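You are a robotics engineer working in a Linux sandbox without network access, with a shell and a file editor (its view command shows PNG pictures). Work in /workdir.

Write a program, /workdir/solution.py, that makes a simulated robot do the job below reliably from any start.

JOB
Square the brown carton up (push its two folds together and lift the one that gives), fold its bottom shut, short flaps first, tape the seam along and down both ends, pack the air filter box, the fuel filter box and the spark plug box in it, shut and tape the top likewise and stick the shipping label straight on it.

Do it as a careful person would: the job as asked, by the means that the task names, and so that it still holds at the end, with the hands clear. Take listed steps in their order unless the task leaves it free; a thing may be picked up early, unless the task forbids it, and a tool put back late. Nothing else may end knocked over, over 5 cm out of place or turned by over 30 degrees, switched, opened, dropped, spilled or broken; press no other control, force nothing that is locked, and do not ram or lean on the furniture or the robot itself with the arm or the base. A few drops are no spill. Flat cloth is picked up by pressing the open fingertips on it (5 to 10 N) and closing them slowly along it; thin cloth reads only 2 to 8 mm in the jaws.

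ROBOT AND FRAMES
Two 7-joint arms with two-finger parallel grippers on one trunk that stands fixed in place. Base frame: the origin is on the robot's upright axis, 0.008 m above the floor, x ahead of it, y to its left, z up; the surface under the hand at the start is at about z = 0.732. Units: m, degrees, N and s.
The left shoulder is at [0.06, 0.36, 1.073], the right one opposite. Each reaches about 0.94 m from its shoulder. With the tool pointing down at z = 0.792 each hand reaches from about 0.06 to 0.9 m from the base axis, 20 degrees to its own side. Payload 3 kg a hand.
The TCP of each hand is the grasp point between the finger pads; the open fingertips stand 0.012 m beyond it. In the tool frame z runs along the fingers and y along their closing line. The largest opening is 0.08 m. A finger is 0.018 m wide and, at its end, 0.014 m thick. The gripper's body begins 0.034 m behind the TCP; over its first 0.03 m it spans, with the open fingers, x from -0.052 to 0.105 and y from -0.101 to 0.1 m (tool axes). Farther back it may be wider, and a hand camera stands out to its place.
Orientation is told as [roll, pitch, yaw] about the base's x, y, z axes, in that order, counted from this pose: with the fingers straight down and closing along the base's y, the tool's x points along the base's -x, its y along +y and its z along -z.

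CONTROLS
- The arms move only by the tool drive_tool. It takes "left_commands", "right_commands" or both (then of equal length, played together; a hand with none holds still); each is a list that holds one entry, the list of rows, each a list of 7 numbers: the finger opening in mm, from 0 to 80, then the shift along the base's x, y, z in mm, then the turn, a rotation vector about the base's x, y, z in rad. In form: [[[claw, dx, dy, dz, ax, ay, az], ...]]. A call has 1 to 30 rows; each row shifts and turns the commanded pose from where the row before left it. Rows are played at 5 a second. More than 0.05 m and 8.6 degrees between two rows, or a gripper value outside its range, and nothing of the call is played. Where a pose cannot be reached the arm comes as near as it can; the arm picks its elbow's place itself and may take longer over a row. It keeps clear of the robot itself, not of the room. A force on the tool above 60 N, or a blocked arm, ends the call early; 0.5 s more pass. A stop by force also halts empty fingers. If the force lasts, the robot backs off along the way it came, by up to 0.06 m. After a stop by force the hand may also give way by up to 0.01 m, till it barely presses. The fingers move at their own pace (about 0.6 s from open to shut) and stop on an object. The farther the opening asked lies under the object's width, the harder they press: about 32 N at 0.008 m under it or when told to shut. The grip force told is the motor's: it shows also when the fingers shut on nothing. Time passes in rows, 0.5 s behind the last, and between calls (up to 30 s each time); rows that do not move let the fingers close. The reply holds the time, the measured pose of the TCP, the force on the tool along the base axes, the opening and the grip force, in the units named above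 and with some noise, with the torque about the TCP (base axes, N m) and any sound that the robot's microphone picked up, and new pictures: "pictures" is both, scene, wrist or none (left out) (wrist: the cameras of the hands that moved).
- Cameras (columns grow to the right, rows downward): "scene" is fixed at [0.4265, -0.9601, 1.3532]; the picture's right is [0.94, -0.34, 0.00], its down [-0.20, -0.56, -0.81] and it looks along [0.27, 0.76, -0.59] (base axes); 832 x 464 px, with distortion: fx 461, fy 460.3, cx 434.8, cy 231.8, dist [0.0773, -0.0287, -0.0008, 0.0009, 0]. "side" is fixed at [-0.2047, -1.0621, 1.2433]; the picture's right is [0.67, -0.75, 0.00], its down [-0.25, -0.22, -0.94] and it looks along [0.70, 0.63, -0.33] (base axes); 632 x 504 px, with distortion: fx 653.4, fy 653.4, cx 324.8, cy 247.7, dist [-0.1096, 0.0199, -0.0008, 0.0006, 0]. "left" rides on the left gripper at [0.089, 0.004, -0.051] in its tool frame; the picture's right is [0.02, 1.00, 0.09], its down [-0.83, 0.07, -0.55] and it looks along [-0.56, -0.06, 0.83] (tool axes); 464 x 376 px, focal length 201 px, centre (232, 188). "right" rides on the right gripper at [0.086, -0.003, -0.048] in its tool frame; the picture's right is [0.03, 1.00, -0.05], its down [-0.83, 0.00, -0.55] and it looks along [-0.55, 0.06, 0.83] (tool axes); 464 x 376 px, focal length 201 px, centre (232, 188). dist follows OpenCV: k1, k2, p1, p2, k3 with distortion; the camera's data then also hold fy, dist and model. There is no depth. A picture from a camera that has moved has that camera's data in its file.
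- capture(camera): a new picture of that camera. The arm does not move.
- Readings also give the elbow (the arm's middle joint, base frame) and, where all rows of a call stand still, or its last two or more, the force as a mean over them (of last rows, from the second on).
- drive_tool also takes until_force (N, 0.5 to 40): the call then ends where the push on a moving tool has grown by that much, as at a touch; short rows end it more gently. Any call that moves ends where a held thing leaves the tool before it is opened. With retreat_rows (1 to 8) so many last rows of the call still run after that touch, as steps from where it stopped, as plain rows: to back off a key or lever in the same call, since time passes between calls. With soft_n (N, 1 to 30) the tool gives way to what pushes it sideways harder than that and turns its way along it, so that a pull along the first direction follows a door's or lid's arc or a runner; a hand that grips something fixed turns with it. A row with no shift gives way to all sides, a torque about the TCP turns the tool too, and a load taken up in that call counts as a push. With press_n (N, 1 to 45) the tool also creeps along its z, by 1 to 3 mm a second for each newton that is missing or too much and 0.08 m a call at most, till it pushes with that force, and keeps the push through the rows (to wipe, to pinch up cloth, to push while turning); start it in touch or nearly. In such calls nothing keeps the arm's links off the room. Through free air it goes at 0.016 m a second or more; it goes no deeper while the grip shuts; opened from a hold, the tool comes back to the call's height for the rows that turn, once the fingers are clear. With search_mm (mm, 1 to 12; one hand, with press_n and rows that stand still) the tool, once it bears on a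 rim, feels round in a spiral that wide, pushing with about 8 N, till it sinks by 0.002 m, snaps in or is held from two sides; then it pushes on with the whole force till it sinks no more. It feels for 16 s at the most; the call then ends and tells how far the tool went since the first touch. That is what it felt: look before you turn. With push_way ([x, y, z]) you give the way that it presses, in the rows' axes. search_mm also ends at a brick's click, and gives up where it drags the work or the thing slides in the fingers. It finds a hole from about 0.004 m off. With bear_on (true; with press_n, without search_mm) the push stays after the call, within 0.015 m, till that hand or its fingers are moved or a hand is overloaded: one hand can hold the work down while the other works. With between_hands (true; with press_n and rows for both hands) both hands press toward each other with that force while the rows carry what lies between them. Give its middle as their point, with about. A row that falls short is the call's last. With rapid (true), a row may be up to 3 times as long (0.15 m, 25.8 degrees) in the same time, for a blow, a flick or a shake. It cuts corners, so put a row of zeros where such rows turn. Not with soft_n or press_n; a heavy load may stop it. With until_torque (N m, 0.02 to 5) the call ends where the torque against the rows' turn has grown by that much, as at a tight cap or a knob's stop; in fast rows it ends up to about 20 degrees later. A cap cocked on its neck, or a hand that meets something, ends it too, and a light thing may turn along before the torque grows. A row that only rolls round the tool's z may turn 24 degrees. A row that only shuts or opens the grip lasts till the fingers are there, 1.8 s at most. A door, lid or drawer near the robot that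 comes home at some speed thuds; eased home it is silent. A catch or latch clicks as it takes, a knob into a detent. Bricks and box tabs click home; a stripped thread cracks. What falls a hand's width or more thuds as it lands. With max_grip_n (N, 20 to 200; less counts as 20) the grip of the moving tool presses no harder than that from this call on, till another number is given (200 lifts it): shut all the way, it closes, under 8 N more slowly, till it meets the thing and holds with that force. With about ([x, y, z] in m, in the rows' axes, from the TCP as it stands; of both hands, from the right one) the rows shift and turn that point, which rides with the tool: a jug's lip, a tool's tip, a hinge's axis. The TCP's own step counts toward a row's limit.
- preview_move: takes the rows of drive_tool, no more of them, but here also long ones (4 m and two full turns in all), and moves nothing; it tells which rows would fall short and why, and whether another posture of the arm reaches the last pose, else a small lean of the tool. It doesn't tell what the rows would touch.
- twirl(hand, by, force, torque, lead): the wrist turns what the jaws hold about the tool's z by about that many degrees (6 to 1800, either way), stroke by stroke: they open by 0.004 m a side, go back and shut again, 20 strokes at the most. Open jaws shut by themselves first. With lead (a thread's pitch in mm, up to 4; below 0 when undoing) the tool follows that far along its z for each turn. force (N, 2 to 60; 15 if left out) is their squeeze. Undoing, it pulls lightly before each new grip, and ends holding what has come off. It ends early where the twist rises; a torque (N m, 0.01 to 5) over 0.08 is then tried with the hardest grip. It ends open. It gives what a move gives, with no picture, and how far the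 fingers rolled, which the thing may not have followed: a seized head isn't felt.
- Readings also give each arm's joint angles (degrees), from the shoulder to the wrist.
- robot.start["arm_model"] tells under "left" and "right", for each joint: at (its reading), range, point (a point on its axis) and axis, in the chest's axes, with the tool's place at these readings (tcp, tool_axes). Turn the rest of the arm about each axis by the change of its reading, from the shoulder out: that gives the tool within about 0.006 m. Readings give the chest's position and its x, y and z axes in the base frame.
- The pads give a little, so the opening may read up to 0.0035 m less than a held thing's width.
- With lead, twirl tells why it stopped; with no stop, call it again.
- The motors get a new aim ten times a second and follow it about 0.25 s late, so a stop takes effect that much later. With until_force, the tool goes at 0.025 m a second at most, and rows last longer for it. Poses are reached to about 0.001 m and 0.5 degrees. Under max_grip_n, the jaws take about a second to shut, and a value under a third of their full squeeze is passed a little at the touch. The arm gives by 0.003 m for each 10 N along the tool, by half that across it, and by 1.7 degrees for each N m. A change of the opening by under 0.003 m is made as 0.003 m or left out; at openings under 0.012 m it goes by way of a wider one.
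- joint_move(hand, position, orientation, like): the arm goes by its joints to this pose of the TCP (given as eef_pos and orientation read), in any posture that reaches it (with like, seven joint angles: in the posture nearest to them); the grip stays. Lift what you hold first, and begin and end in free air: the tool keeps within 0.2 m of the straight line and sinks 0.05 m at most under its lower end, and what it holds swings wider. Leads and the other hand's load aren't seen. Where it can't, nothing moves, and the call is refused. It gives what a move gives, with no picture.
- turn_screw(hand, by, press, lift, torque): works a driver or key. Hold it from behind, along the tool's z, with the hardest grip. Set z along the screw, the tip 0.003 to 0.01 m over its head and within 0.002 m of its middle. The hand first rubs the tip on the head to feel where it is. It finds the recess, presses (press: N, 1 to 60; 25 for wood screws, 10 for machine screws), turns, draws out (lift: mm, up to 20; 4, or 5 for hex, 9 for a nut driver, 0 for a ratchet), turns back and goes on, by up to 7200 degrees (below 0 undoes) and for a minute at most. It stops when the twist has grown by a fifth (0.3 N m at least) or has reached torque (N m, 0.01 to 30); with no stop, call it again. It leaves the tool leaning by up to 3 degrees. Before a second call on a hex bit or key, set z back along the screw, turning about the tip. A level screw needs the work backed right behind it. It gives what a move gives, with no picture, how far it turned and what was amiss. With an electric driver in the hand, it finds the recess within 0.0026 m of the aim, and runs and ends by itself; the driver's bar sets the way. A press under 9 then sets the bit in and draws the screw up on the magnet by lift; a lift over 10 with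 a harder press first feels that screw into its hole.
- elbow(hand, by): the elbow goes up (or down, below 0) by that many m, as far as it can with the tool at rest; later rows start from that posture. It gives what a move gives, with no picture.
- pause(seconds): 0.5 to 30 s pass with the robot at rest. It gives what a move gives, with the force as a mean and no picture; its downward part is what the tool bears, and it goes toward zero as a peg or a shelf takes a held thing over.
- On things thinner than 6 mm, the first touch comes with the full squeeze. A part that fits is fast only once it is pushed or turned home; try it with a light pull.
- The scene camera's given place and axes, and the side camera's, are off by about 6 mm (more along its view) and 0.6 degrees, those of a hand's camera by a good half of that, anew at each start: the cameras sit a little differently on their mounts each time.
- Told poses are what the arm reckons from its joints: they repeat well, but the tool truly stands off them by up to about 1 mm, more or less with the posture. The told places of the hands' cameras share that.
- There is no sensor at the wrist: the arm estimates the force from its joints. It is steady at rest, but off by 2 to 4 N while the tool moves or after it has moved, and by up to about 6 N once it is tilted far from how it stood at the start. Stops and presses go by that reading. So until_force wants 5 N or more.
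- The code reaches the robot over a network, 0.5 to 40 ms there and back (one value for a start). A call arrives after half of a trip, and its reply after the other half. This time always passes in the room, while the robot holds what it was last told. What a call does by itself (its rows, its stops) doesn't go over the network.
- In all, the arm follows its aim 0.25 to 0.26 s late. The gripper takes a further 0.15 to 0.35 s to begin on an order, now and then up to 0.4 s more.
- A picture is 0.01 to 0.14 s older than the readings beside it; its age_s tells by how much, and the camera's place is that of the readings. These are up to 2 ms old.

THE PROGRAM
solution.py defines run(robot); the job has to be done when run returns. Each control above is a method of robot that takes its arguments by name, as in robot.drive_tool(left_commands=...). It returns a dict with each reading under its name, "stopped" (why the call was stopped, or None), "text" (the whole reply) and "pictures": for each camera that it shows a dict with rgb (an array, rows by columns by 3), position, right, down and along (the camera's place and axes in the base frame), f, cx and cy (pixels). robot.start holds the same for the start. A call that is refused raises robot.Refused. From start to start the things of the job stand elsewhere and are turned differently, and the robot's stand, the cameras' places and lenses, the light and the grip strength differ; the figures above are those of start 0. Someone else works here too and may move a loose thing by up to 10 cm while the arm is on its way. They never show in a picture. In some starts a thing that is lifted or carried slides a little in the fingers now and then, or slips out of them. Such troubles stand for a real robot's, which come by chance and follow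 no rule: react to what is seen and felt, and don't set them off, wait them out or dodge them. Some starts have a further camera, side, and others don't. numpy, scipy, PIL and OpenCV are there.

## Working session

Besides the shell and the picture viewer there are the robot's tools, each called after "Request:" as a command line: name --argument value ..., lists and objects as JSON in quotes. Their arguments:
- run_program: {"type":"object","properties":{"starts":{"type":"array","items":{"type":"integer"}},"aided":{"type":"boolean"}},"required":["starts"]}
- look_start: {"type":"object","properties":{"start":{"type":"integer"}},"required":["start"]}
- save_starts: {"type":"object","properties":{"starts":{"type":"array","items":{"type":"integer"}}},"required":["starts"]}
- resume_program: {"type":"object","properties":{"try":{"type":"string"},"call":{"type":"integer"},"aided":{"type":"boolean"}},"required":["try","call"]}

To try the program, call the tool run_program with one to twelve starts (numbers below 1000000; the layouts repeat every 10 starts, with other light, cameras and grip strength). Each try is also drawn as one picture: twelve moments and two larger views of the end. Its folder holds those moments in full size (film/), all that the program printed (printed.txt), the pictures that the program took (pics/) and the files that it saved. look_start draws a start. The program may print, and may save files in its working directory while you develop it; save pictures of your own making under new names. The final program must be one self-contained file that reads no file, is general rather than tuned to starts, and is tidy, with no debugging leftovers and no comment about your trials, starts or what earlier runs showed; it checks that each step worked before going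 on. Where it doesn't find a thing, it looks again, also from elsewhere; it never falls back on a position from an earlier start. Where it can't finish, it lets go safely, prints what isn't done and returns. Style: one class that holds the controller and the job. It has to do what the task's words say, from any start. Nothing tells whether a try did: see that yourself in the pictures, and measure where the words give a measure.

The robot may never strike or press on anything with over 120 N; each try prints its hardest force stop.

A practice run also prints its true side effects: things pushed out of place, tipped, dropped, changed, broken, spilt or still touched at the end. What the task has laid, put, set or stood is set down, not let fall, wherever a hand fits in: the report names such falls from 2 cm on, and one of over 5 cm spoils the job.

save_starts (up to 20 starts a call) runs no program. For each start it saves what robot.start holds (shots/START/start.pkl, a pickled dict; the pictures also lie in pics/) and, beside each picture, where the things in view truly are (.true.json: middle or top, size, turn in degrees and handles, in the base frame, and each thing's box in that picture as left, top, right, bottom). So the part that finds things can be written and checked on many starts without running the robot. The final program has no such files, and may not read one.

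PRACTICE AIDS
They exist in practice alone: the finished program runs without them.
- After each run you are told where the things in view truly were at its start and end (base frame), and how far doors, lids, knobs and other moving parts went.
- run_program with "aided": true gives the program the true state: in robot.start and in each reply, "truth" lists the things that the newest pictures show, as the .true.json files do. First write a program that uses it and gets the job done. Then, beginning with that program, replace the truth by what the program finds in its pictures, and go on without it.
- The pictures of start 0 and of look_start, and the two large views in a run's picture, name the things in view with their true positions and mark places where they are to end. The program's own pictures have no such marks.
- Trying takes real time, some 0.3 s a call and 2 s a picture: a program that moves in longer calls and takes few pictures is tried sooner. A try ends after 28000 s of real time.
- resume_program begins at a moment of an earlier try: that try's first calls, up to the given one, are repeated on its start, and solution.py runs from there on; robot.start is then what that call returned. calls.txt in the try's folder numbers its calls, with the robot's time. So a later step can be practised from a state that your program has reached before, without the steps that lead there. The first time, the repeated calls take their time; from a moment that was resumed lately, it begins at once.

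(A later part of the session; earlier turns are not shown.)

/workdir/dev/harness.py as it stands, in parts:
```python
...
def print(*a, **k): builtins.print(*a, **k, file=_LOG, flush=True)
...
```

Request:
run_program --starts '[20,40]' --aided true

```text
start 20: the program crashed; ended at 48 s after 28 calls; force stops 1, the hardest at 96 N; side effects: air filter box broken; fuel filter box broken; picture: runs/085_start20/film.png
truly, at the start (base frame, m): brown carton middle [0.66, -0.335, 0.734], turned -97.0 degrees; air filter box middle [0.63, -0.12, 0.751], turned -107.0 degrees; brown carton inside top [0.615, -0.33, 0.81], turned -97.0 degrees; fuel filter box middle [0.738, -0.162, 0.751], turned 170.0 degrees; spark plug box middle [0.693, 0.0, 0.745], turned 77.0 degrees; shipping label middle [0.796, -0.023, 0.807], turned -119.0 degrees; brown carton back bottom flap middle [0.553, -0.473, 0.743], turned to 0.0 degrees (shut 90.0, open 0.0); brown carton right bottom flap middle [0.552, -0.508, 0.736], turned to -0.0 degrees (shut 90.0, open 0.0); brown carton front bottom flap middle [0.571, -0.324, 0.734], turned to 0.0 degrees (shut 90.0, open 0.0); brown carton back wall middle [0.641, -0.484, 0.743], turned to 178.0 degrees (shut 90.0, open 0.0); brown carton left bottom flap middle [0.58, -0.29, 0.74], turned to 0.0 degrees (shut 90.0, open 0.0); brown carton right wall middle [0.636, -0.519, 0.736], turned to 2.0 degrees (shut 90.0, open 0.0); label feeder middle [0.819, -0.035, 0.769], turned -119.0 degrees; brown carton left wall middle [0.664, -0.301, 0.74], turned to 2.0 degrees (shut 90.0, open 0.0); brown carton back top flap middle [0.729, -0.495, 0.743], turned to 0.0 degrees (shut 90.0, open 0.0); brown carton right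 top flap middle [0.72, -0.53, 0.736], turned to -0.0 degrees (shut 90.0, open 0.0)
truly, at the end (base frame, m): brown carton middle [0.66, -0.335, 0.734], turned -97.0 degrees; air filter box middle [0.629, -0.121, 0.751], turned -107.0 degrees; brown carton inside top [0.615, -0.33, 0.81], turned -97.0 degrees; fuel filter box middle [0.738, -0.161, 0.751], turned 170.0 degrees; spark plug box middle [0.693, 0.0, 0.745], turned 77.0 degrees; shipping label middle [0.796, -0.023, 0.807], turned -118.0 degrees; brown carton back bottom flap middle [0.553, -0.473, 0.743], turned to 0.0 degrees (shut 90.0, open 0.0); brown carton front bottom flap middle [0.571, -0.324, 0.734], turned to 0.0 degrees (shut 90.0, open 0.0); brown carton right bottom flap middle [0.552, -0.508, 0.736], turned to -0.0 degrees (shut 90.0, open 0.0); brown carton left bottom flap middle [0.58, -0.29, 0.74], turned to 0.0 degrees (shut 90.0, open 0.0); brown carton back wall middle [0.641, -0.484, 0.743], turned to 178.0 degrees (shut 90.0, open 0.0); brown carton right wall middle [0.636, -0.519, 0.736], turned to 2.0 degrees (shut 90.0, open 0.0); brown carton left wall middle [0.664, -0.301, 0.74], turned to 2.0 degrees (shut 90.0, open 0.0); brown carton back top flap middle [0.729, -0.495, 0.743], turned to 0.0 degrees (shut 90.0, open 0.0); brown carton right top flap middle [0.72, -0.53, 0.736], turned to -0.0 degrees (shut 90.0, open 0.0); brown carton front top flap middle [0.748, -0.347, 0.734], turned to 0.0 degrees (shut 90.0, open 0.0)
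truly, parts that move: brown carton back bottom flap turns from 90 (shut) to 0 (open) degrees: 0 at the start, 0 to 0 on the way, 0 at the end; brown carton right bottom flap turns from 90 (shut) to 0 (open) degrees: -0 at the start, -0 to -0 on the way, -0 at the end; brown carton front bottom flap turns from 90 (shut) to 0 (open) degrees: 0 at the start, 0 to 0 on the way, 0 at the end; brown carton back wall turns from 90 (shut) to 0 (open) degrees: 178 at the start, 178 to 178 on the way, 178 at the end; brown carton left bottom flap turns from 90 (shut) to 0 (open) degrees: 0 at the start, 0 to 0 on the way, 0 at the end; brown carton right wall turns from 90 (shut) to 0 (open) degrees: 2 at the start, 2 to 2 on the way, 2 at the end; brown carton left wall turns from 90 (shut) to 0 (open) degrees: 2 at the start, 2 to 2 on the way, 2 at the end; brown carton back top flap turns from 90 (shut) to 0 (open) degrees: 0 at the start, 0 to 0 on the way, 0 at the end
test only

start 40: the program crashed; ended at 118 s after 70 calls; force stops 0; side effects: air filter box broken; picture: runs/085_start40/film.png
truly, at the start (base frame, m): brown carton middle [0.66, -0.335, 0.734], turned -97.0 degrees; air filter box middle [0.63, -0.12, 0.751], turned -107.0 degrees; brown carton inside top [0.615, -0.33, 0.81], turned -97.0 degrees; fuel filter box middle [0.738, -0.162, 0.751], turned 170.0 degrees; spark plug box middle [0.693, 0.0, 0.745], turned 77.0 degrees; shipping label middle [0.796, -0.023, 0.807], turned -119.0 degrees; brown carton back bottom flap middle [0.553, -0.473, 0.743], turned to 0.0 degrees (shut 90.0, open 0.0); brown carton front bottom flap middle [0.571, -0.324, 0.734], turned to 0.0 degrees (shut 90.0, open 0.0); brown carton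 left bottom flap middle [0.58, -0.29, 0.74], turned to 0.0 degrees (shut 90.0, open 0.0); brown carton right bottom flap middle [0.552, -0.508, 0.736], turned to -0.0 degrees (shut 90.0, open 0.0); brown carton back wall middle [0.641, -0.484, 0.743], turned to 178.0 degrees (shut 90.0, open 0.0); brown carton left wall middle [0.664, -0.301, 0.74], turned to 2.0 degrees (shut 90.0, open 0.0); brown carton right wall middle [0.636, -0.519, 0.736], turned to 2.0 degrees (shut 90.0, open 0.0); label feeder middle [0.819, -0.035, 0.769], turned -119.0 degrees; brown carton left top flap middle [0.748, -0.311, 0.74], turned to 0.0 degrees (shut 90.0, open 0.0); brown carton back top flap middle [0.729, -0.495, 0.743], turned to 0.0 degrees (shut 90.0, open 0.0)
truly, at the end (base frame, m): brown carton middle [0.66, -0.335, 0.734], turned -97.0 degrees; air filter box middle [0.63, -0.12, 0.751], turned -107.0 degrees; brown carton inside top [0.615, -0.33, 0.81], turned -97.0 degrees; fuel filter box middle [0.823, -0.164, 0.751], turned 170.0 degrees; spark plug box middle [0.693, 0.0, 0.745], turned 77.0 degrees; shipping label middle [0.798, -0.022, 0.807], turned -118.0 degrees; brown carton back bottom flap middle [0.553, -0.473, 0.743], turned to 0.0 degrees (shut 90.0, open 0.0); brown carton front bottom flap middle [0.571, -0.324, 0.734], turned to 0.0 degrees (shut 90.0, open 0.0); brown carton right bottom flap middle [0.552, -0.508, 0.736], turned to -0.0 degrees (shut 90.0, open 0.0); brown carton left bottom flap middle [0.58, -0.29, 0.74], turned to 0.0 degrees (shut 90.0, open 0.0); brown carton back wall middle [0.641, -0.484, 0.743], turned to 178.0 degrees (shut 90.0, open 0.0); brown carton right wall middle [0.636, -0.519, 0.736], turned to 2.0 degrees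 (shut 90.0, open 0.0); brown carton left wall middle [0.664, -0.301, 0.74], turned to 2.0 degrees (shut 90.0, open 0.0); brown carton back top flap middle [0.729, -0.495, 0.743], turned to 0.0 degrees (shut 90.0, open 0.0); brown carton right top flap middle [0.72, -0.53, 0.736], turned to -0.0 degrees (shut 90.0, open 0.0); brown carton front top flap middle [0.748, -0.347, 0.734], turned to 0.0 degrees (shut 90.0, open 0.0)
truly, parts that move: brown carton back bottom flap turns from 90 (shut) to 0 (open) degrees: 0 at the start, 0 to 0 on the way, 0 at the end; brown carton front bottom flap turns from 90 (shut) to 0 (open) degrees: 0 at the start, 0 to 0 on the way, 0 at the end; brown carton left bottom flap turns from 90 (shut) to 0 (open) degrees: 0 at the start, 0 to 0 on the way, 0 at the end; brown carton right bottom flap turns from 90 (shut) to 0 (open) degrees: -0 at the start, -0 to -0 on the way, -0 at the end; brown carton back wall turns from 90 (shut) to 0 (open) degrees: 178 at the start, 178 to 178 on the way, 178 at the end; brown carton left wall turns from 90 (shut) to 0 (open) degrees: 2 at the start, 2 to 2 on the way, 2 at the end; brown carton right wall turns from 90 (shut) to 0 (open) degrees: 2 at the start, 2 to 2 on the way, 2 at the end; brown carton left top flap turns from 90 (shut) to 0 (open) degrees: 0 at the start, 0 to 0 on the way, 0 at the end
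test only
```

```bash
cd /workdir; cat runs/085*/log.txt
```

```text
 air filter box 51.0 left
2.0>1.4/5.6 1.4/6.3 | 2.2>2.4/0.0heard: crackstopped in row 4 | 3.2>2.4/0.1 | 3.2>2.4/0.2 | 3.2>2.4/0.1
full 51.0/25.0

 fuel filter box 39.0 right
2.0>1.6/12.7 2.3/1.0 | 3.1>3.0/0.0heard: crack | 3.8>3.0/0.0 | 3.8>3.0/0.1 | 3.8>3.0/0.1
full 39.0/26.7

 air filter box 51.0 left
2.0>2.4/19.1 2.3/0.0heard: crack | 3.1>2.3/0.1 | 3.1>2.3/0.1 | 3.1>2.3/0.0 | 3.1>2.3/0.1
full 51.0/51.4

 fuel filter box 39.0 right
2.0>1.0/0.0 1.0/0.0 | 2.0>1.0/0.1 | 2.0>1.0/0.1 | 2.0>1.0/0.1 | 2.0>1.0/0.1
2.5>2.6/0.1 2.6/0.0 | 3.4>2.6/0.1 | 3.4>2.6/0.2 | 3.4>2.6/0.1 | 3.4>2.6/0.0
3.0>2.6/0.1 2.6/0.2 | 3.4>2.6/0.0 | 3.4>2.6/0.1 | 3.4>2.6/0.1 | 3.4>2.6/0.2
3.0>2.5/0.1 2.5/0.0 | 3.3>2.5/0.0 | 3.3>2.5/0.1 | 3.3>2.5/0.0 | 3.3>2.5/0.1
3.5>2.5/0.0 2.5/0.2 | 3.5>2.5/0.0 | 3.5>2.5/0.1 | 3.5>2.5/0.2 | 3.5>2.5/0.1
3.5>2.5/0.1 2.5/0.1 | 3.5>2.5/0.0 | 3.5>2.5/0.0 | 3.5>2.5/0.1 | 3.5>2.5/0.0
4>2.5/0.1 2.5/0.0 | 4.0>2.5/0.1 | 4.0>2.5/0.1 | 4.0>2.5/0.1 | 4.0>2.5/0.0
full 39.0/44.9
```

```bash
cd /workdir; cat > dev/g2.py <<'E'
import numpy as np, time
def run(robot):
    out = open('log.txt', 'w'); h = 'left'
    def rows(R, **k): return robot.drive_tool(**{h + '_commands': [[[float(x) for x in (list(r) + [0] * 7)[:7]] for r in R]]}, **k)
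    def g(r): return r[h + '_finger_gap'] * 1000
    def P(*a, **k): print(*a, **k, file=out, flush=True)
    P(robot.preview_move(left_commands=[[[60., 0, 0, 0, 0, 0, 0]]]).keys())
    for mg in (200, 20):
        P('\nmax', mg, 'run-up:error', end=' ')
        for run_up in (*np.arange(0.5, 8.1, 0.5), *range(9, 27)):
            a = g(rows([[80]] * 2 + [[48 + run_up]] * 3, max_grip_n=200))
            r = rows([[48]] * 3, max_grip_n=mg)
            P(f'{run_up}:{a - 48 - run_up:.1f}/{g(r) - 48:.1f}', end=' ')
    for mg, run_up in ((200, 20), (20, 20), (200, 1.2), (200, 2.2), (20, 2.2)):
        t = rows([[80]] * 2 + [[48 + run_up]] * 3, max_grip_n=200)['t']
        r = rows([[48, 0, 0, 1]], max_grip_n=mg); P('\ncourse', mg, run_up, f"{r['t'] - t:.2f}:{g(r) - 48:.1f}", end=' ')
        for k in range(16):
            time.sleep(0.03); r = robot.capture(camera=h); P(f"{g(r) - 48:.1f}", end=' ')
        P(f"t {r['t'] - t:.2f}", end='')
    raise SystemExit('test only')
E
cp dev/g2.py solution.py
```

```text
(no output)
```

Request:
run_program --starts '[24]' --aided true

```text
start 24: the program crashed; ended at 263 s after 140 calls; force stops 0; side effects: none; picture: runs/086_start24/film.png
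truly, at the start (base frame, m): brown carton middle [0.715, -0.127, 0.746], turned -93.0 degrees; air filter box middle [0.621, 0.074, 0.764], turned 13.0 degrees; brown carton inside top [0.671, -0.124, 0.823], turned -93.0 degrees; fuel filter box middle [0.771, 0.091, 0.764], turned -116.0 degrees; spark plug box middle [0.753, 0.312, 0.758], turned -92.0 degrees; shipping label middle [0.873, 0.174, 0.82], turned -87.0 degrees; brown carton back bottom flap middle [0.619, -0.272, 0.755], turned to 0.0 degrees (shut 90.0, open 0.0); brown carton right bottom flap middle [0.621, -0.307, 0.749], turned to -0.0 degrees (shut 90.0, open 0.0); brown carton back wall middle [0.707, -0.277, 0.755], turned to 178.0 degrees (shut 90.0, open 0.0); brown carton right wall middle [0.705, -0.312, 0.749], turned to 2.0 degrees (shut 90.0, open 0.0); brown carton back top flap middle [0.796, -0.281, 0.755], turned to 0.0 degrees (shut 90.0, open 0.0); brown carton right top flap middle [0.79, -0.316, 0.749], turned to -0.0 degrees (shut 90.0, open 0.0); brown carton front bottom flap middle [0.627, -0.122, 0.746], turned to 0.0 degrees (shut 90.0, open 0.0); brown carton left bottom flap middle [0.633, -0.087, 0.753], turned to 0.0 degrees (shut 90.0, open 0.0); brown carton left wall middle [0.717, -0.092, 0.753], turned to 2.0 degrees (shut 90.0, open 0.0); brown carton front top flap middle [0.804, -0.132, 0.746], turned to 0.0 degrees (shut 90.0, open 0.0)
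truly, at the end (base frame, m): brown carton middle [0.715, -0.127, 0.746], turned -93.0 degrees; air filter box middle [0.621, 0.074, 0.764], turned 13.0 degrees; brown carton inside top [0.671, -0.124, 0.823], turned -93.0 degrees; fuel filter box middle [0.771, 0.091, 0.764], turned -116.0 degrees; spark plug box middle [0.753, 0.312, 0.758], turned -92.0 degrees; shipping label middle [0.873, 0.174, 0.82], turned -87.0 degrees; brown carton back bottom flap middle [0.619, -0.272, 0.755], turned to 0.0 degrees (shut 90.0, open 0.0); brown carton right bottom flap middle [0.621, -0.307, 0.749], turned to -0.0 degrees (shut 90.0, open 0.0); brown carton back wall middle [0.707, -0.277, 0.755], turned to 178.0 degrees (shut 90.0, open 0.0); brown carton right wall middle [0.705, -0.312, 0.749], turned to 2.0 degrees (shut 90.0, open 0.0); brown carton back top flap middle [0.796, -0.281, 0.755], turned to 0.0 degrees (shut 90.0, open 0.0); brown carton right top flap middle [0.79, -0.316, 0.749], turned to -0.0 degrees (shut 90.0, open 0.0); brown carton front bottom flap middle [0.627, -0.122, 0.746], turned to 0.0 degrees (shut 90.0, open 0.0); brown carton left bottom flap middle [0.633, -0.087, 0.753], turned to 0.0 degrees (shut 90.0, open 0.0); brown carton left wall middle [0.717, -0.092, 0.753], turned to 2.0 degrees (shut 90.0, open 0.0); brown carton front top flap middle [0.804, -0.132, 0.746], turned to 0.0 degrees (shut 90.0, open 0.0)
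truly, parts that move: brown carton back bottom flap turns from 90 (shut) to 0 (open) degrees: 0 at the start, 0 to 0 on the way, 0 at the end; brown carton right bottom flap turns from 90 (shut) to 0 (open) degrees: -0 at the start, -0 to -0 on the way, -0 at the end; brown carton back wall turns from 90 (shut) to 0 (open) degrees: 178 at the start, 178 to 178 on the way, 178 at the end; brown carton right wall turns from 90 (shut) to 0 (open) degrees: 2 at the start, 2 to 2 on the way, 2 at the end; brown carton back top flap turns from 90 (shut) to 0 (open) degrees: 0 at the start, 0 to 0 on the way, 0 at the end; brown carton right top flap turns from 90 (shut) to 0 (open) degrees: -0 at the start, -0 to -0 on the way, -0 at the end; brown carton front bottom flap turns from 90 (shut) to 0 (open) degrees: 0 at the start, 0 to 0 on the way, 0 at the end; brown carton left bottom flap turns from 90 (shut) to 0 (open) degrees: 0 at the start, 0 to 0 on the way, 0 at the end
Traceback (most recent call last):
  File "solution.py", line 18, in run
    time.sleep(0.03); r = robot.capture(camera=h); P(f"{g(r) - 48:.1f}", end=' ')
                                                        ~^^^
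  File "solution.py", line 5, in g
    def g(r): return r[h + '_finger_gap'] * 1000
                     ~^^^^^^^^^^^^^^^^^^^
KeyError: 'left_finger_gap'
```

```bash
cd /workdir; cat runs/086*/log.txt
```

```text
dict_keys(['stopped', 'text', 'every row is in reach', 'truth', 'pictures'])

max 200 run-up:error 0.5:-0.5/0.0 1.0:0.0/1.0 1.5:0.4/-1.1 2.0:-0.1/-1.1 2.5:-0.6/-1.1 3.0:0.0/0.0 3.5:0.5/0.0 4.0:0.0/0.0 4.5:-0.5/0.0 5.0:-0.1/0.0 5.5:0.5/0.0 6.0:0.0/0.0 6.5:-0.5/0.0 7.0:0.0/0.0 7.5:0.4/0.0 8.0:-0.1/0.0 9:0.0/0.0 10:0.0/0.0 11:-0.1/0.0 12:0.0/0.0 13:0.1/0.0 14:-0.1/0.0 15:0.0/0.0 16:0.0/0.0 17:0.0/0.0 18:0.0/0.0 19:0.0/0.0 20:-0.1/0.0 21:0.0/0.0 22:0.1/0.0 23:-0.1/0.0 24:0.0/0.0 25:0.1/0.0 26:0.0/0.0 
max 20 run-up:error 0.5:-0.5/0.0 1.0:0.0/1.0 1.5:0.4/-1.1 2.0:-0.1/-1.1 2.5:-0.6/-1.1 3.0:0.0/0.0 3.5:0.5/0.0 4.0:0.0/0.0 4.5:-0.5/0.0 5.0:-0.1/0.0 5.5:0.5/0.0 6.0:0.0/0.0 6.5:-0.5/0.0 7.0:0.0/-0.1 7.5:0.3/-0.3 8.0:-0.4/-0.1 9:-0.1/-0.1 10:-0.1/-0.1 11:-0.1/-0.1 12:-0.2/0.4 13:0.1/0.0 14:-0.1/-0.5 15:-0.5/-0.5 16:-0.4/-0.5 17:-0.4/0.1 18:0.0/0.0 19:0.0/0.0 20:-0.1/0.0 21:0.0/0.0 22:0.1/-1.2 23:-0.2/0.0 24:0.0/-0.5 25:-0.4/-0.5 26:-0.4/-0.5 
course 200 20 1.10:-0.5 
```

```bash
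cd /workdir && ls src dev && wc -l src/*.py && cat build.sh && cat src/a_base.py src/b_paths.py
```

```text
dev:
c1.py
col.py
e1.py
e10.py
e11.py
e12.py
e13.py
e14.py
e15.py
e16.py
e17.py
e18.py
e19.py
e2.py
e20.py
e21.py
e22.py
e23.py
e24.py
e25.py
e26.py
e27.py
e28.py
e3.py
e4.py
e5.py
e6.py
e7.py
e8.py
e9.py
ed.py
feas.py
flap.py
g1.py
g2.py
gun.py
harness.py
kin.py
lib.py
map.py
off.py
p1.py
p5.py
p6.py
p7.py
p8.py
reach.py
rl.py
s1.py
t1.py
truth.pkl
turn.py
v1.py
v2.py
vis.py
worlds.pkl
x1.py
x2.py
x3.py
x4.py

src:
a_base.py
b_paths.py
c_vision.py
d_control.py
e_seeing.py
f_planning.py
g_handling.py
h_job.py
  226 src/a_base.py
  167 src/b_paths.py
  298 src/c_vision.py
  181 src/d_control.py
  234 src/e_seeing.py
  127 src/f_planning.py
  117 src/g_handling.py
  417 src/h_job.py
 1767 total
#!/bin/sh
# build.sh            -> clean solution.py
# build.sh FIRST LAST [RUN|-] [TRIES] [extra.py] -> with the dev harness
cd /workdir; cat src/*.py > solution.py
if [ -n "$1" ]; then
  R=""; [ -n "$3" ] && [ "$3" != "-" ] && R=$(basename $(ls -d runs/$3* | head -1))
  cat dev/harness.py $5 >> solution.py
  echo "FIRST, LAST, RESUME, TRIES, AT = $1, $2, '$R', ${4:-0}, ${AT:-0}" >> solution.py
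  [ -n "$R" ] && python3 -c "import pickle;print('$R call',pickle.load(open('runs/$R/step$1.pkl','rb'))['n'])"
fi
python3 -m py_compile solution.py
"""Erects a flat carton, tapes its bottom, packs three boxes, tapes its top and labels it."""
import contextlib
import itertools

import cv2
import numpy as np
from scipy import ndimage, optimize
from scipy.spatial.transform import Rotation

X, Y, Z = np.eye(3)
LEVEL = np.array([1.0, 1.0, 0.0])
HANDS = ('left', 'right')
SIDE = {'left': 1, 'right': -1}
OTHER = {'left': 'right', 'right': 'left'}

# The robot. Spheres are (x, y, z, radius) in the frame of the tool or of the forearm.
TOOL_DOWN = np.diag([-1.0, 1.0, -1.0])
SHOULDER = {hand: np.array([0.06, 0.36 * SIDE[hand], 1.073]) for hand in HANDS}
UPPER_ARM, FOREARM, WRIST = np.array([[0.0825, 0, 0.316], [-0.0825, 0, 0.384], [-0.088, 0, 0.207]])
JOINT_LOW, JOINT_HIGH = np.radians([[-164, -99, -164, 26, -164, -33, -209], [164, 99, 164, 174, 164, 179, 119]])
TIP, TIP_HALF, TIP_THICK = 0.0117, 0.0087, 0.0125
HAND_SPHERES = np.array(
    [(0.002, y, z, 0.027) for y in (-0.078, -0.04, 0, 0.04, 0.078) for z in (-0.062, -0.095)]
    + [(-0.034, 0, -0.065, 0.024), (0.094, 0, -0.066, 0.02), (0.055, 0, -0.088, 0.012), (0, -0.055, -0.135, 0.03),
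       (0, 0, -0.14, 0.046), (0, 0, -0.19, 0.048), (0, 0, -0.24, 0.05)])
FOREARM_SPHERES = np.array([(0, 0, 0, 0.056), (0, 0.085, 0, 0.05), (0, 0.085, -0.08, 0.04),
                            (0, 0.05, -0.17, 0.05), (0, 0, -0.25, 0.06), (0.08, 0, -0.38, 0.08)])

# The carton: inside length and width, flap depth, card thickness, and creases from the middle.
LENGTH, WIDTH, FLAP, CARD = 0.22, 0.15, 0.075, 0.0034
LONG_CREASE, SHORT_CREASE = 0.0505, 0.047
END_WALL, SIDE_WALL = (LENGTH + CARD) / 2, (WIDTH + CARD) / 2
LID = LONG_CREASE + CARD / 2
ON_FLAPS, ON_SIDE, ON_END = LONG_CREASE + FLAP, WIDTH / 2 + CARD, LENGTH / 2 + CARD
TAPE_END, FLAT_ANGLE, QUARTER_TURN = 0.044, 2, 70

# The tape gun as it lies: from the table under the handle's middle, x toward the head and z up.
GUN_HEIGHT, ROLLER_RADIUS = 0.029, 0.012
GUN_ROLL, GUN_ROLLER = np.array([[0.1305, 0.0285, GUN_HEIGHT], [0.2342, -0.0328, GUN_HEIGHT]])

GOODS = {'spark plug box': np.array([0.085, 0.028, 0.028]),
         'air filter box': np.array([0.11, 0.055, 0.04]),
         'fuel filter box': np.array([0.07, 0.042, 0.04])}
THINGS = ('carton', 'gun', 'feeder', 'board', *GOODS)
STANCES = {'gun': (0, 1), 'spark plug box': (0, 2), 'air filter box': (0, 1, 2), 'fuel filter box': (0, 2)}
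LABEL, FEEDER, LABEL_OVERHANG = np.array([0.114, 0.076, 0.0]), np.array([0.118, 0.12, 0.075]), 0.026


# ---------------------------------------------------------------- geometry
# A pose is (position, axes), a waypoint (position, axes, opening in mm), a box (middle, axes, half sizes).

def unit(v):
    return np.asarray(v, float) / np.linalg.norm(v, axis=-1, keepdims=True)


def cos(degrees):
    return np.cos(np.radians(degrees))


def sin(degrees):
    return np.sin(np.radians(degrees))


def turn(axis, degrees):
    return Rotation.from_rotvec(unit(axis) * np.radians(degrees)).as_matrix()


def rotvec(axes):
    return Rotation.from_matrix(axes).as_rotvec()


def heading(v):
    return np.degrees(np.arctan2(v[1], v[0]))


def wrap(degrees, about=0.0, period=360.0):
    return (degrees - about + period / 2) % period - period / 2 + about


def aim(z, x):
    """Axes with the given z, and with x as near to the given one as can be."""
    z = unit(z)
    x = unit(x - z * (x @ z))
    return np.column_stack([x, np.cross(z, x), z])


def within(frame, thing):
    """A pose, waypoint or box that is told in a frame, told outside of it."""
    return (frame[0] + frame[1] @ thing[0], frame[1] @ thing[1], *thing[2:])


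def inverse(pose):
    return -pose[1].T @ pose[0], pose[1].T


def placed(frame, paths):
    return {hand: [within(frame, point) for point in path] for hand, path in paths.items()}


def blend(a, b, share):
    swing = Rotation.from_rotvec(rotvec(b[1] @ a[1].T) * share).as_matrix()
    return (a[0] + (b[0] - a[0]) * share, swing @ a[1], *b[2:])


def apart(a, b):
    """How far two poses differ, a turn counted by the way that it gives at a hand's length."""
    return np.hypot(np.linalg.norm(a[0] - b[0]), 0.1 * np.linalg.norm(rotvec(a[1] @ b[1].T)))


def shifted(point, by):
    return (point[0] + by, *point[1:])


def opened(point, opening):
    return point[0], point[1], opening


def filled(box, radius=0.012):
    """Spheres that stand for a box."""
    middle, axes, half = box
    inner = np.maximum(np.asarray(half) - radius, 0)
    grid = np.array(list(itertools.product(*[np.linspace(-h, h, int(np.ceil(h / 0.02)) + 1) for h in inner])))
    return np.column_stack([middle + grid @ axes.T, np.full(len(grid), radius * 1.2)])


def placed_spheres(frame, spheres):
    return np.column_stack([frame[0] + spheres[:, :3] @ frame[1].T, spheres[:, 3]])


def clearance(spheres, boxes):
    """The least distance between the spheres and the boxes."""
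    least = 1.0
    for middle, axes, half in boxes:
        over = np.abs((spheres[..., :3] - middle) @ axes) - half
        distance = np.linalg.norm(np.maximum(over, 0), axis=-1) + np.minimum(over.max(-1), 0)
        least = min(least, (distance - spheres[..., 3]).min())
    return least


def separation(spheres, others):
    """The least distance from each set of spheres to some other spheres."""
    spheres = spheres[..., None, :]
    return (np.linalg.norm(spheres[..., :3] - others[:, :3], axis=-1) - spheres[..., 3] - others[:, 3]).min((-1, -2))


# ---------------------------------------------------------------- kinematics

def joint_turn(angle, about):
    i, j = (about + 1) % 3, (about + 2) % 3
    axes = np.zeros(np.shape(angle) + (3, 3))
    axes[..., about, about] = 1
    axes[..., i, i] = axes[..., j, j] = np.cos(angle)
    axes[..., j, i] = np.sin(angle)
    axes[..., i, j] = -axes[..., j, i]
    return axes


def arm_frames(hand, joints):
    """The poses of the forearm, at the wrist, and of the tool."""
    q = np.moveaxis(joints * np.array([-SIDE[hand], 1] * 4)[:7], -1, 0)
    upper = joint_turn(q[0], 2) @ joint_turn(q[1], 1) @ joint_turn(q[2], 2)
    lower = upper @ joint_turn(q[3], 1)
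    wrist = SHOULDER[hand] + upper @ UPPER_ARM + lower @ FOREARM
    forearm = lower @ joint_turn(q[4], 2)
    bent = forearm @ joint_turn(q[5], 1)
    return (wrist, forearm), (wrist + bent @ WRIST, bent @ joint_turn(q[6], 2))


def arm_spheres(hand, joints, opening=80, load=()):
    """Spheres that stand for the forearm, the hand and its load, for each row of joints."""
    fingers = [(0, side * (opening / 2000 + y), z, r) for side in (-1, 1)
               for y, z, r in ((0.006, 0.002, 0.0095), (0.015, -0.022, 0.013))]
    parts = []
    for (place, axes), spheres in zip(arm_frames(hand, joints), (FOREARM_SPHERES, np.array([*HAND_SPHERES, *load, *fingers]))):
        middles = place[:, None] + spheres[:, :3] @ axes.transpose(0, 2, 1)
        parts.append(np.dstack([middles, np.broadcast_to(spheres[:, 3], middles.shape[:2])]))
    return np.concatenate(parts, axis=1)


def postures(hand, path, count=110):
    """For each pose, postures that are sampled along the last joint, and their strain (infinite if void)."""
    sense = -SIDE[hand]
    place = np.array([point[0] for point in path]) - SHOULDER[hand]
    q7 = np.tile(np.linspace(JOINT_LOW[6], JOINT_HIGH[6], count), 2)
    bent = np.array([point[1] for point in path])[:, None] @ joint_turn(-sense * q7, 2)
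    reach = np.einsum('pnij,pi->pnj', bent, place) - WRIST
    a, b = np.linalg.norm(UPPER_ARM), np.linalg.norm(FOREARM)
    cos4 = ((reach ** 2).sum(-1) - a * a - b * b) / (2 * a * b)
    q4 = np.arccos(UPPER_ARM @ FOREARM / a / b) + np.arccos(np.clip(cos4, -1, 1))
    arm = joint_turn(-q4, 1) @ UPPER_ARM + FOREARM
    sin5 = -reach[..., 1] / arm[..., 0]
    q5 = np.arcsin(np.clip(sin5, -1, 1))
    q5[:, count:] = np.pi - q5[:, count:]
    q6 = np.arctan2(arm[..., 0] * np.cos(q5), arm[..., 2]) - np.arctan2(reach[..., 0], reach[..., 2])
    upper = bent @ joint_turn(-q6, 1) @ joint_turn(-q5, 2) @ joint_turn(-q4, 1)
    flip = np.where(upper[..., 0, 2] - upper[..., 2, 0] >= 0, 1, -1)
    joints = np.stack([sense * np.arctan2(flip * upper[..., 1, 2], flip * upper[..., 0, 2]),
                       flip * np.arccos(np.clip(upper[..., 2, 2], -1, 1)),
                       sense * np.arctan2(flip * upper[..., 2, 1], -flip * upper[..., 2, 0]),
                       q4, sense * q5, q6, np.broadcast_to(q7, q6.shape)], -1)
    joints = wrap(joints, (JOINT_LOW + JOINT_HIGH) / 2, 2 * np.pi)
    margin = np.degrees(np.minimum(joints - JOINT_LOW, JOINT_HIGH - joints))
    strain = (np.maximum(1 - margin / 25, 0) ** 2).sum(-1) + 0.3 * upper[..., 2, 1] ** 2 + 0.02 * joints[..., 2] ** 2
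    strain += 4 * np.maximum(0.2 - upper[..., 2, 2], 0)
    return joints, np.where((np.abs(cos4) < 1) & (np.abs(sin5) < 1) & (margin.min(-1) > 2), strain, np.inf)


def easiest(hand, path, count=110):
    """The easiest posture for each pose by itself, and its strain."""
    joints, strain = postures(hand, path, count)
    best = (np.arange(len(path)), strain.argmin(1))
    return joints[best], strain[best]


def first_posture(hand, path, now, other_arm, inertia=0.01):
    """The posture at the first pose that keeps off the other arm and from which the rest of the path follows easily."""
    joints, strain = postures(hand, path, 220)
    layers = [(q[np.isfinite(s)], s[np.isfinite(s)]) for q, s in zip(joints, strain)]
    if not len(layers[0][0]):
        raise RuntimeError(f'a place is out of reach of the {hand} hand')
    later, cost = None, 0
    for q, s in reversed([layer for layer in layers if len(layer[0])]):
        cost = s if later is None else s + (cost + 0.3 * ((q[:, None] - later) ** 2).sum(-1)).min(1)
        later = q
    near = np.maximum(0.12 - separation(arm_spheres(hand, later)[:, :len(FOREARM_SPHERES)], other_arm), 0)
    return later[np.argmin(cost + (near / 0.1) ** 2 + inertia * ((later - now) ** 2).sum(-1))]


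# ---------------------------------------------------------------- hand poses
# They are told in the carton's frame: on the table under its middle, x along its length and z up.
# While it lies crosswise x points to the robot's right; once it stands lengthwise, away from the robot.

def at_fold(side, lean, x, z):
    """The fingertips' inner edge at a fold of the flat carton."""
    axes = aim(-cos(lean) * Z - side * sin(lean) * X, side * X)
    return x * X + z * Z - axes @ [-TIP_HALF, 0, TIP], axes, 50


def at_lifted_fold(angle, inward, down, lean=0):
    return at_fold(1, lean, LENGTH / 2 + WIDTH * cos(angle) - inward, CARD + WIDTH * sin(angle) - down)


def raising_paths(start):
    """Both folds are pushed together and the right one is lifted from an angle till the walls stand upright."""
    edge = -LENGTH / 2
    left = [at_fold(-1, 9, edge - 0.006, 0.0045), at_fold(-1, 9, edge + 0.003, 0.0035)]
    if start < 6:
        fold = LENGTH / 2 + WIDTH
        left.append(at_fold(-1, 9, edge + 0.008, 0.0035))
        right = [at_fold(1, 15, fold + 0.006, 0.007), at_fold(1, 15, fold - 0.003, 0.007), at_fold(1, 15, fold - 0.008, 0.013)]
    else:
        right = [at_lifted_fold(start, inward, 0.003, np.clip(25 - start / 2, 0, 15)) for inward in (-0.01, 0.003)]
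    for angle in (6, 9, 12, 16, *range(20, 91, 5)):
        if angle > start:
            left.append(at_fold(-1, 9 if angle <= 20 else 15, edge + np.interp(angle, (20, 25, 66, 90), (6, 3, 3, -23)) / 1000, 0.0035))
            right.append(at_lifted_fold(angle, np.interp(angle, (20, 25, 50, 55), (7, 4, 4, 2)) / 1000,
                                        np.interp(angle, (20, 55), (0.002, 0.007)), np.clip(25 - angle / 2, 0, 15)))
    return {'left': left, 'right': right}


def clamping_paths(axis, half, stages, slope=9):
    """The hands face each other along an axis that points to the right one. Stages: (middle, roll, gap)."""
    paths = {}
    for hand in HANDS:
        out = -SIDE[hand] * axis
        paths[hand] = []
        for middle, roll, gap in stages:
            axes = turn(axis, roll) @ aim(-cos(slope) * out - sin(slope) * Z, Z)
            paths[hand].append((middle + out * (half + gap) - axes @ [TIP_HALF, 0, TIP], axes, 60))
    return paths


def pinching_paths(rise, opening):
    """Each hand has the top edge of an upright long flap between its fingers."""
    return {hand: [(np.array([-SIDE[hand] * 0.07, SIDE[hand] * SIDE_WALL, 2 * ON_FLAPS - 0.012 + rise]),
                    aim(SIDE[hand] * sin(lean) * X - cos(lean) * Z, -SIDE[hand] * X), opening)]
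            for hand, lean in (('left', 20), ('right', 5))}


def long_flap_paths(middle, stages):
    """The inner fingertips at (outward, up, lean) from the creases of the long flaps."""
    paths = {hand: [] for hand in HANDS}
    for hand, (outward, up, lean) in itertools.product(HANDS, stages):
        out = SIDE[hand] * Y
        axes = aim(-cos(lean) * Z - sin(lean) * out, -X)
        tip = out * (SIDE_WALL + outward) + (middle + LONG_CREASE + up) * Z
        paths[hand].append((tip - TIP * axes[:, 2] + 0.04 * (cos(lean) * out - sin(lean) * Z), axes, 80))
    return paths


def pulling_out(angle, radius=0.05):
    return radius * sin(angle) - CARD / 2 * cos(angle), radius * cos(angle) + CARD / 2 * sin(angle), 20


def pushing_in(angle):
    lean = np.interp(angle, (20, 70), (45, 28))
    behind = TIP_THICK if angle < 90 - lean else 0
    radius = np.interp(angle, (-20, 10), (0.052, 0.04)) + behind
    return (CARD / 2 * cos(angle) - radius * sin(angle) + behind * cos(lean),
            CARD / 2 * sin(angle) + radius * cos(angle) - behind * sin(lean), lean)


def short_flap_paths(middle, stages):
    """Both fingertips of each hand on a short flap. Stages: (its angle, distance from its crease, gap)."""
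    paths = {hand: [] for hand in HANDS}
    for (hand, leans), (angle, radius, gap) in itertools.product((('left', (25, 35, 20)), ('right', (-8, 5, 10))), stages):
        out, lean = -SIDE[hand] * X, np.interp(angle, (0, 100, 160), leans)
        axes = aim(-cos(lean) * Z - sin(lean) * out, out)
        along, off = cos(angle) * Z - sin(angle) * out, cos(angle) * out + sin(angle) * Z
        touch = END_WALL * out + (middle + SHORT_CREASE) * Z + radius * along + (CARD / 2 + gap) * off
        edge = TIP_HALF * np.clip((angle + lean - 90) / 15, -1, 1)
        paths[hand].append((touch - axes @ [edge, 0, TIP], axes, 30))
    return paths


def on_lid(middle, x, y, rise, lean=0, opening=80):
    """The fingertips on the shut flaps; a leaning hand comes from the left."""
    axes = aim(-cos(lean) * Z - sin(lean) * Y, -Y if lean else -X)
    return np.array([x, y, middle + LID + TIP * cos(lean) + TIP_HALF * sin(lean) + rise]), axes, opening


def gun_at(middle, x, rise, slope):
    """The gun's pose with its roller at x and so far over the lid, its handle sloping up toward the robot."""
    ahead = cos(slope) * X - sin(slope) * Z
    axes = aim(-Y, ahead)
    return x * X + (middle + LID + rise) * Z - axes @ GUN_ROLLER, axes


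def gun_grip(lean=8, tilt=0):
    """The tool's pose on the handle, in the gun's frame."""
    return 0.03 * X + GUN_HEIGHT * Z, turn(X, tilt) @ aim(sin(lean) * X - cos(lean) * Z, -X), 60 - abs(tilt) / 2


def box_grip(size, way, lean=27):
    """The tool's pose on a box, in the frame at the middle of its base; the camera is toward way * x."""
    return (way * min(0.0006 * lean, size[0] / 2 - 0.014) * X + (size[2] - 0.004) * Z,
            aim(way * sin(lean) * X - cos(lean) * Z, way * X), min(1000 * size[1] + 22, 80))


def pressing(point, yaw, lean, opening):
    """The fingertips' lower edge on a point."""
    axes = turn(Z, yaw) @ aim(sin(lean) * X - cos(lean) * Z, X)
    return point - axes @ [-TIP_HALF * np.sign(lean), 0, TIP], axes, opening


def box_presses(half, way):
    """The ways to draw a box along by its top, as (hand, waypoint, reluctance); it is pressed toward its rear, lest it roll."""
    return [(hand, pressing(np.array([end * (half[0] - 0.014), -way[1] * (half[1] - 0.01), 2 * half[2]]), yaw, lean, 0), lean / 100 + abs(end) / 5)
            for hand in HANDS for end in (0, -1, 1) for yaw in range(0, 360, 15) for lean in (0, 20, 32)]


def settled(grip, tilt=0):
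    """A grip once the thing has turned square to the jaws, and with the hand tilted from there."""
    closing = grip[1][:, 1] * np.sign(grip[1][1, 1])
    return grip[0], turn(X, tilt) @ Rotation.from_quat([*np.cross(closing, Y), 1 + closing[1]]).as_matrix() @ grip[1], grip[2]


def label_grip(x, rise, pitch, opening, way):
    """The tool points along x and down, and its fingers close on the label's faces."""
    return x * X + rise * Z, aim(cos(pitch) * X - sin(pitch) * Z, way * Y), opening


def peeling_path(way):
    """In the label's frame: one finger goes under its free end, and it is lifted off its feeder."""
    edge = -LABEL[0] / 2
    return [label_grip(edge + x, FEEDER[2] + rise, 32, opening, way)
            for x, rise, opening in ((-0.03, 0.08, 46), (-0.02, 0.02, 46), (0.01, 0.02, 46), (0.01, 0.02, 0), (0.015, 0.06, 0), (0.015, 0.13, 0))]


def laying_path(way):
    """From the label's place on the lid: its hanging end comes down first and is laid flat."""
    return [label_grip(x, rise, 40, 0, way) for x, rise in ((-0.018, 0.13), (-0.018, 0.08), (-0.037, 0.055), (-0.047, 0.035))]


def pinning(hand, rise):
    """From the label's place on the lid: the shut fingertips on its far end."""
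    return 0.04 * X + (TIP + 0.003 + rise) * Z, turn(X, -20 * SIDE[hand]) @ aim(-Z, X), 0


def packing_poses(name, hand, base, beside):
    """The poses of a box on its way down, for a hand that has its camera toward the box's x.

    The boxes lie crosswise and keep clear of the short flaps' swing: the slim one beside a stack of the others.
    """
    if name == 'spark plug box':
        stages = [(0.103 * sin(tilt), base + 0.03 + tilt / 1200, tilt) for tilt in range(0, -29, -7)]
    else:
        stages = [(np.clip(beside, 0.003, 0.012), base + rise, -2) for rise in (0.04, 0)]
    return [(x * X + z * Z, turn(Y, -tilt) @ turn(Z, -90 * SIDE[hand])) for x, z, tilt in [(0, 0.18, 0), *stages]]


def joined(*many):
    return {hand: [point for paths in many for point in paths.get(hand, ())] for hand in HANDS}
```

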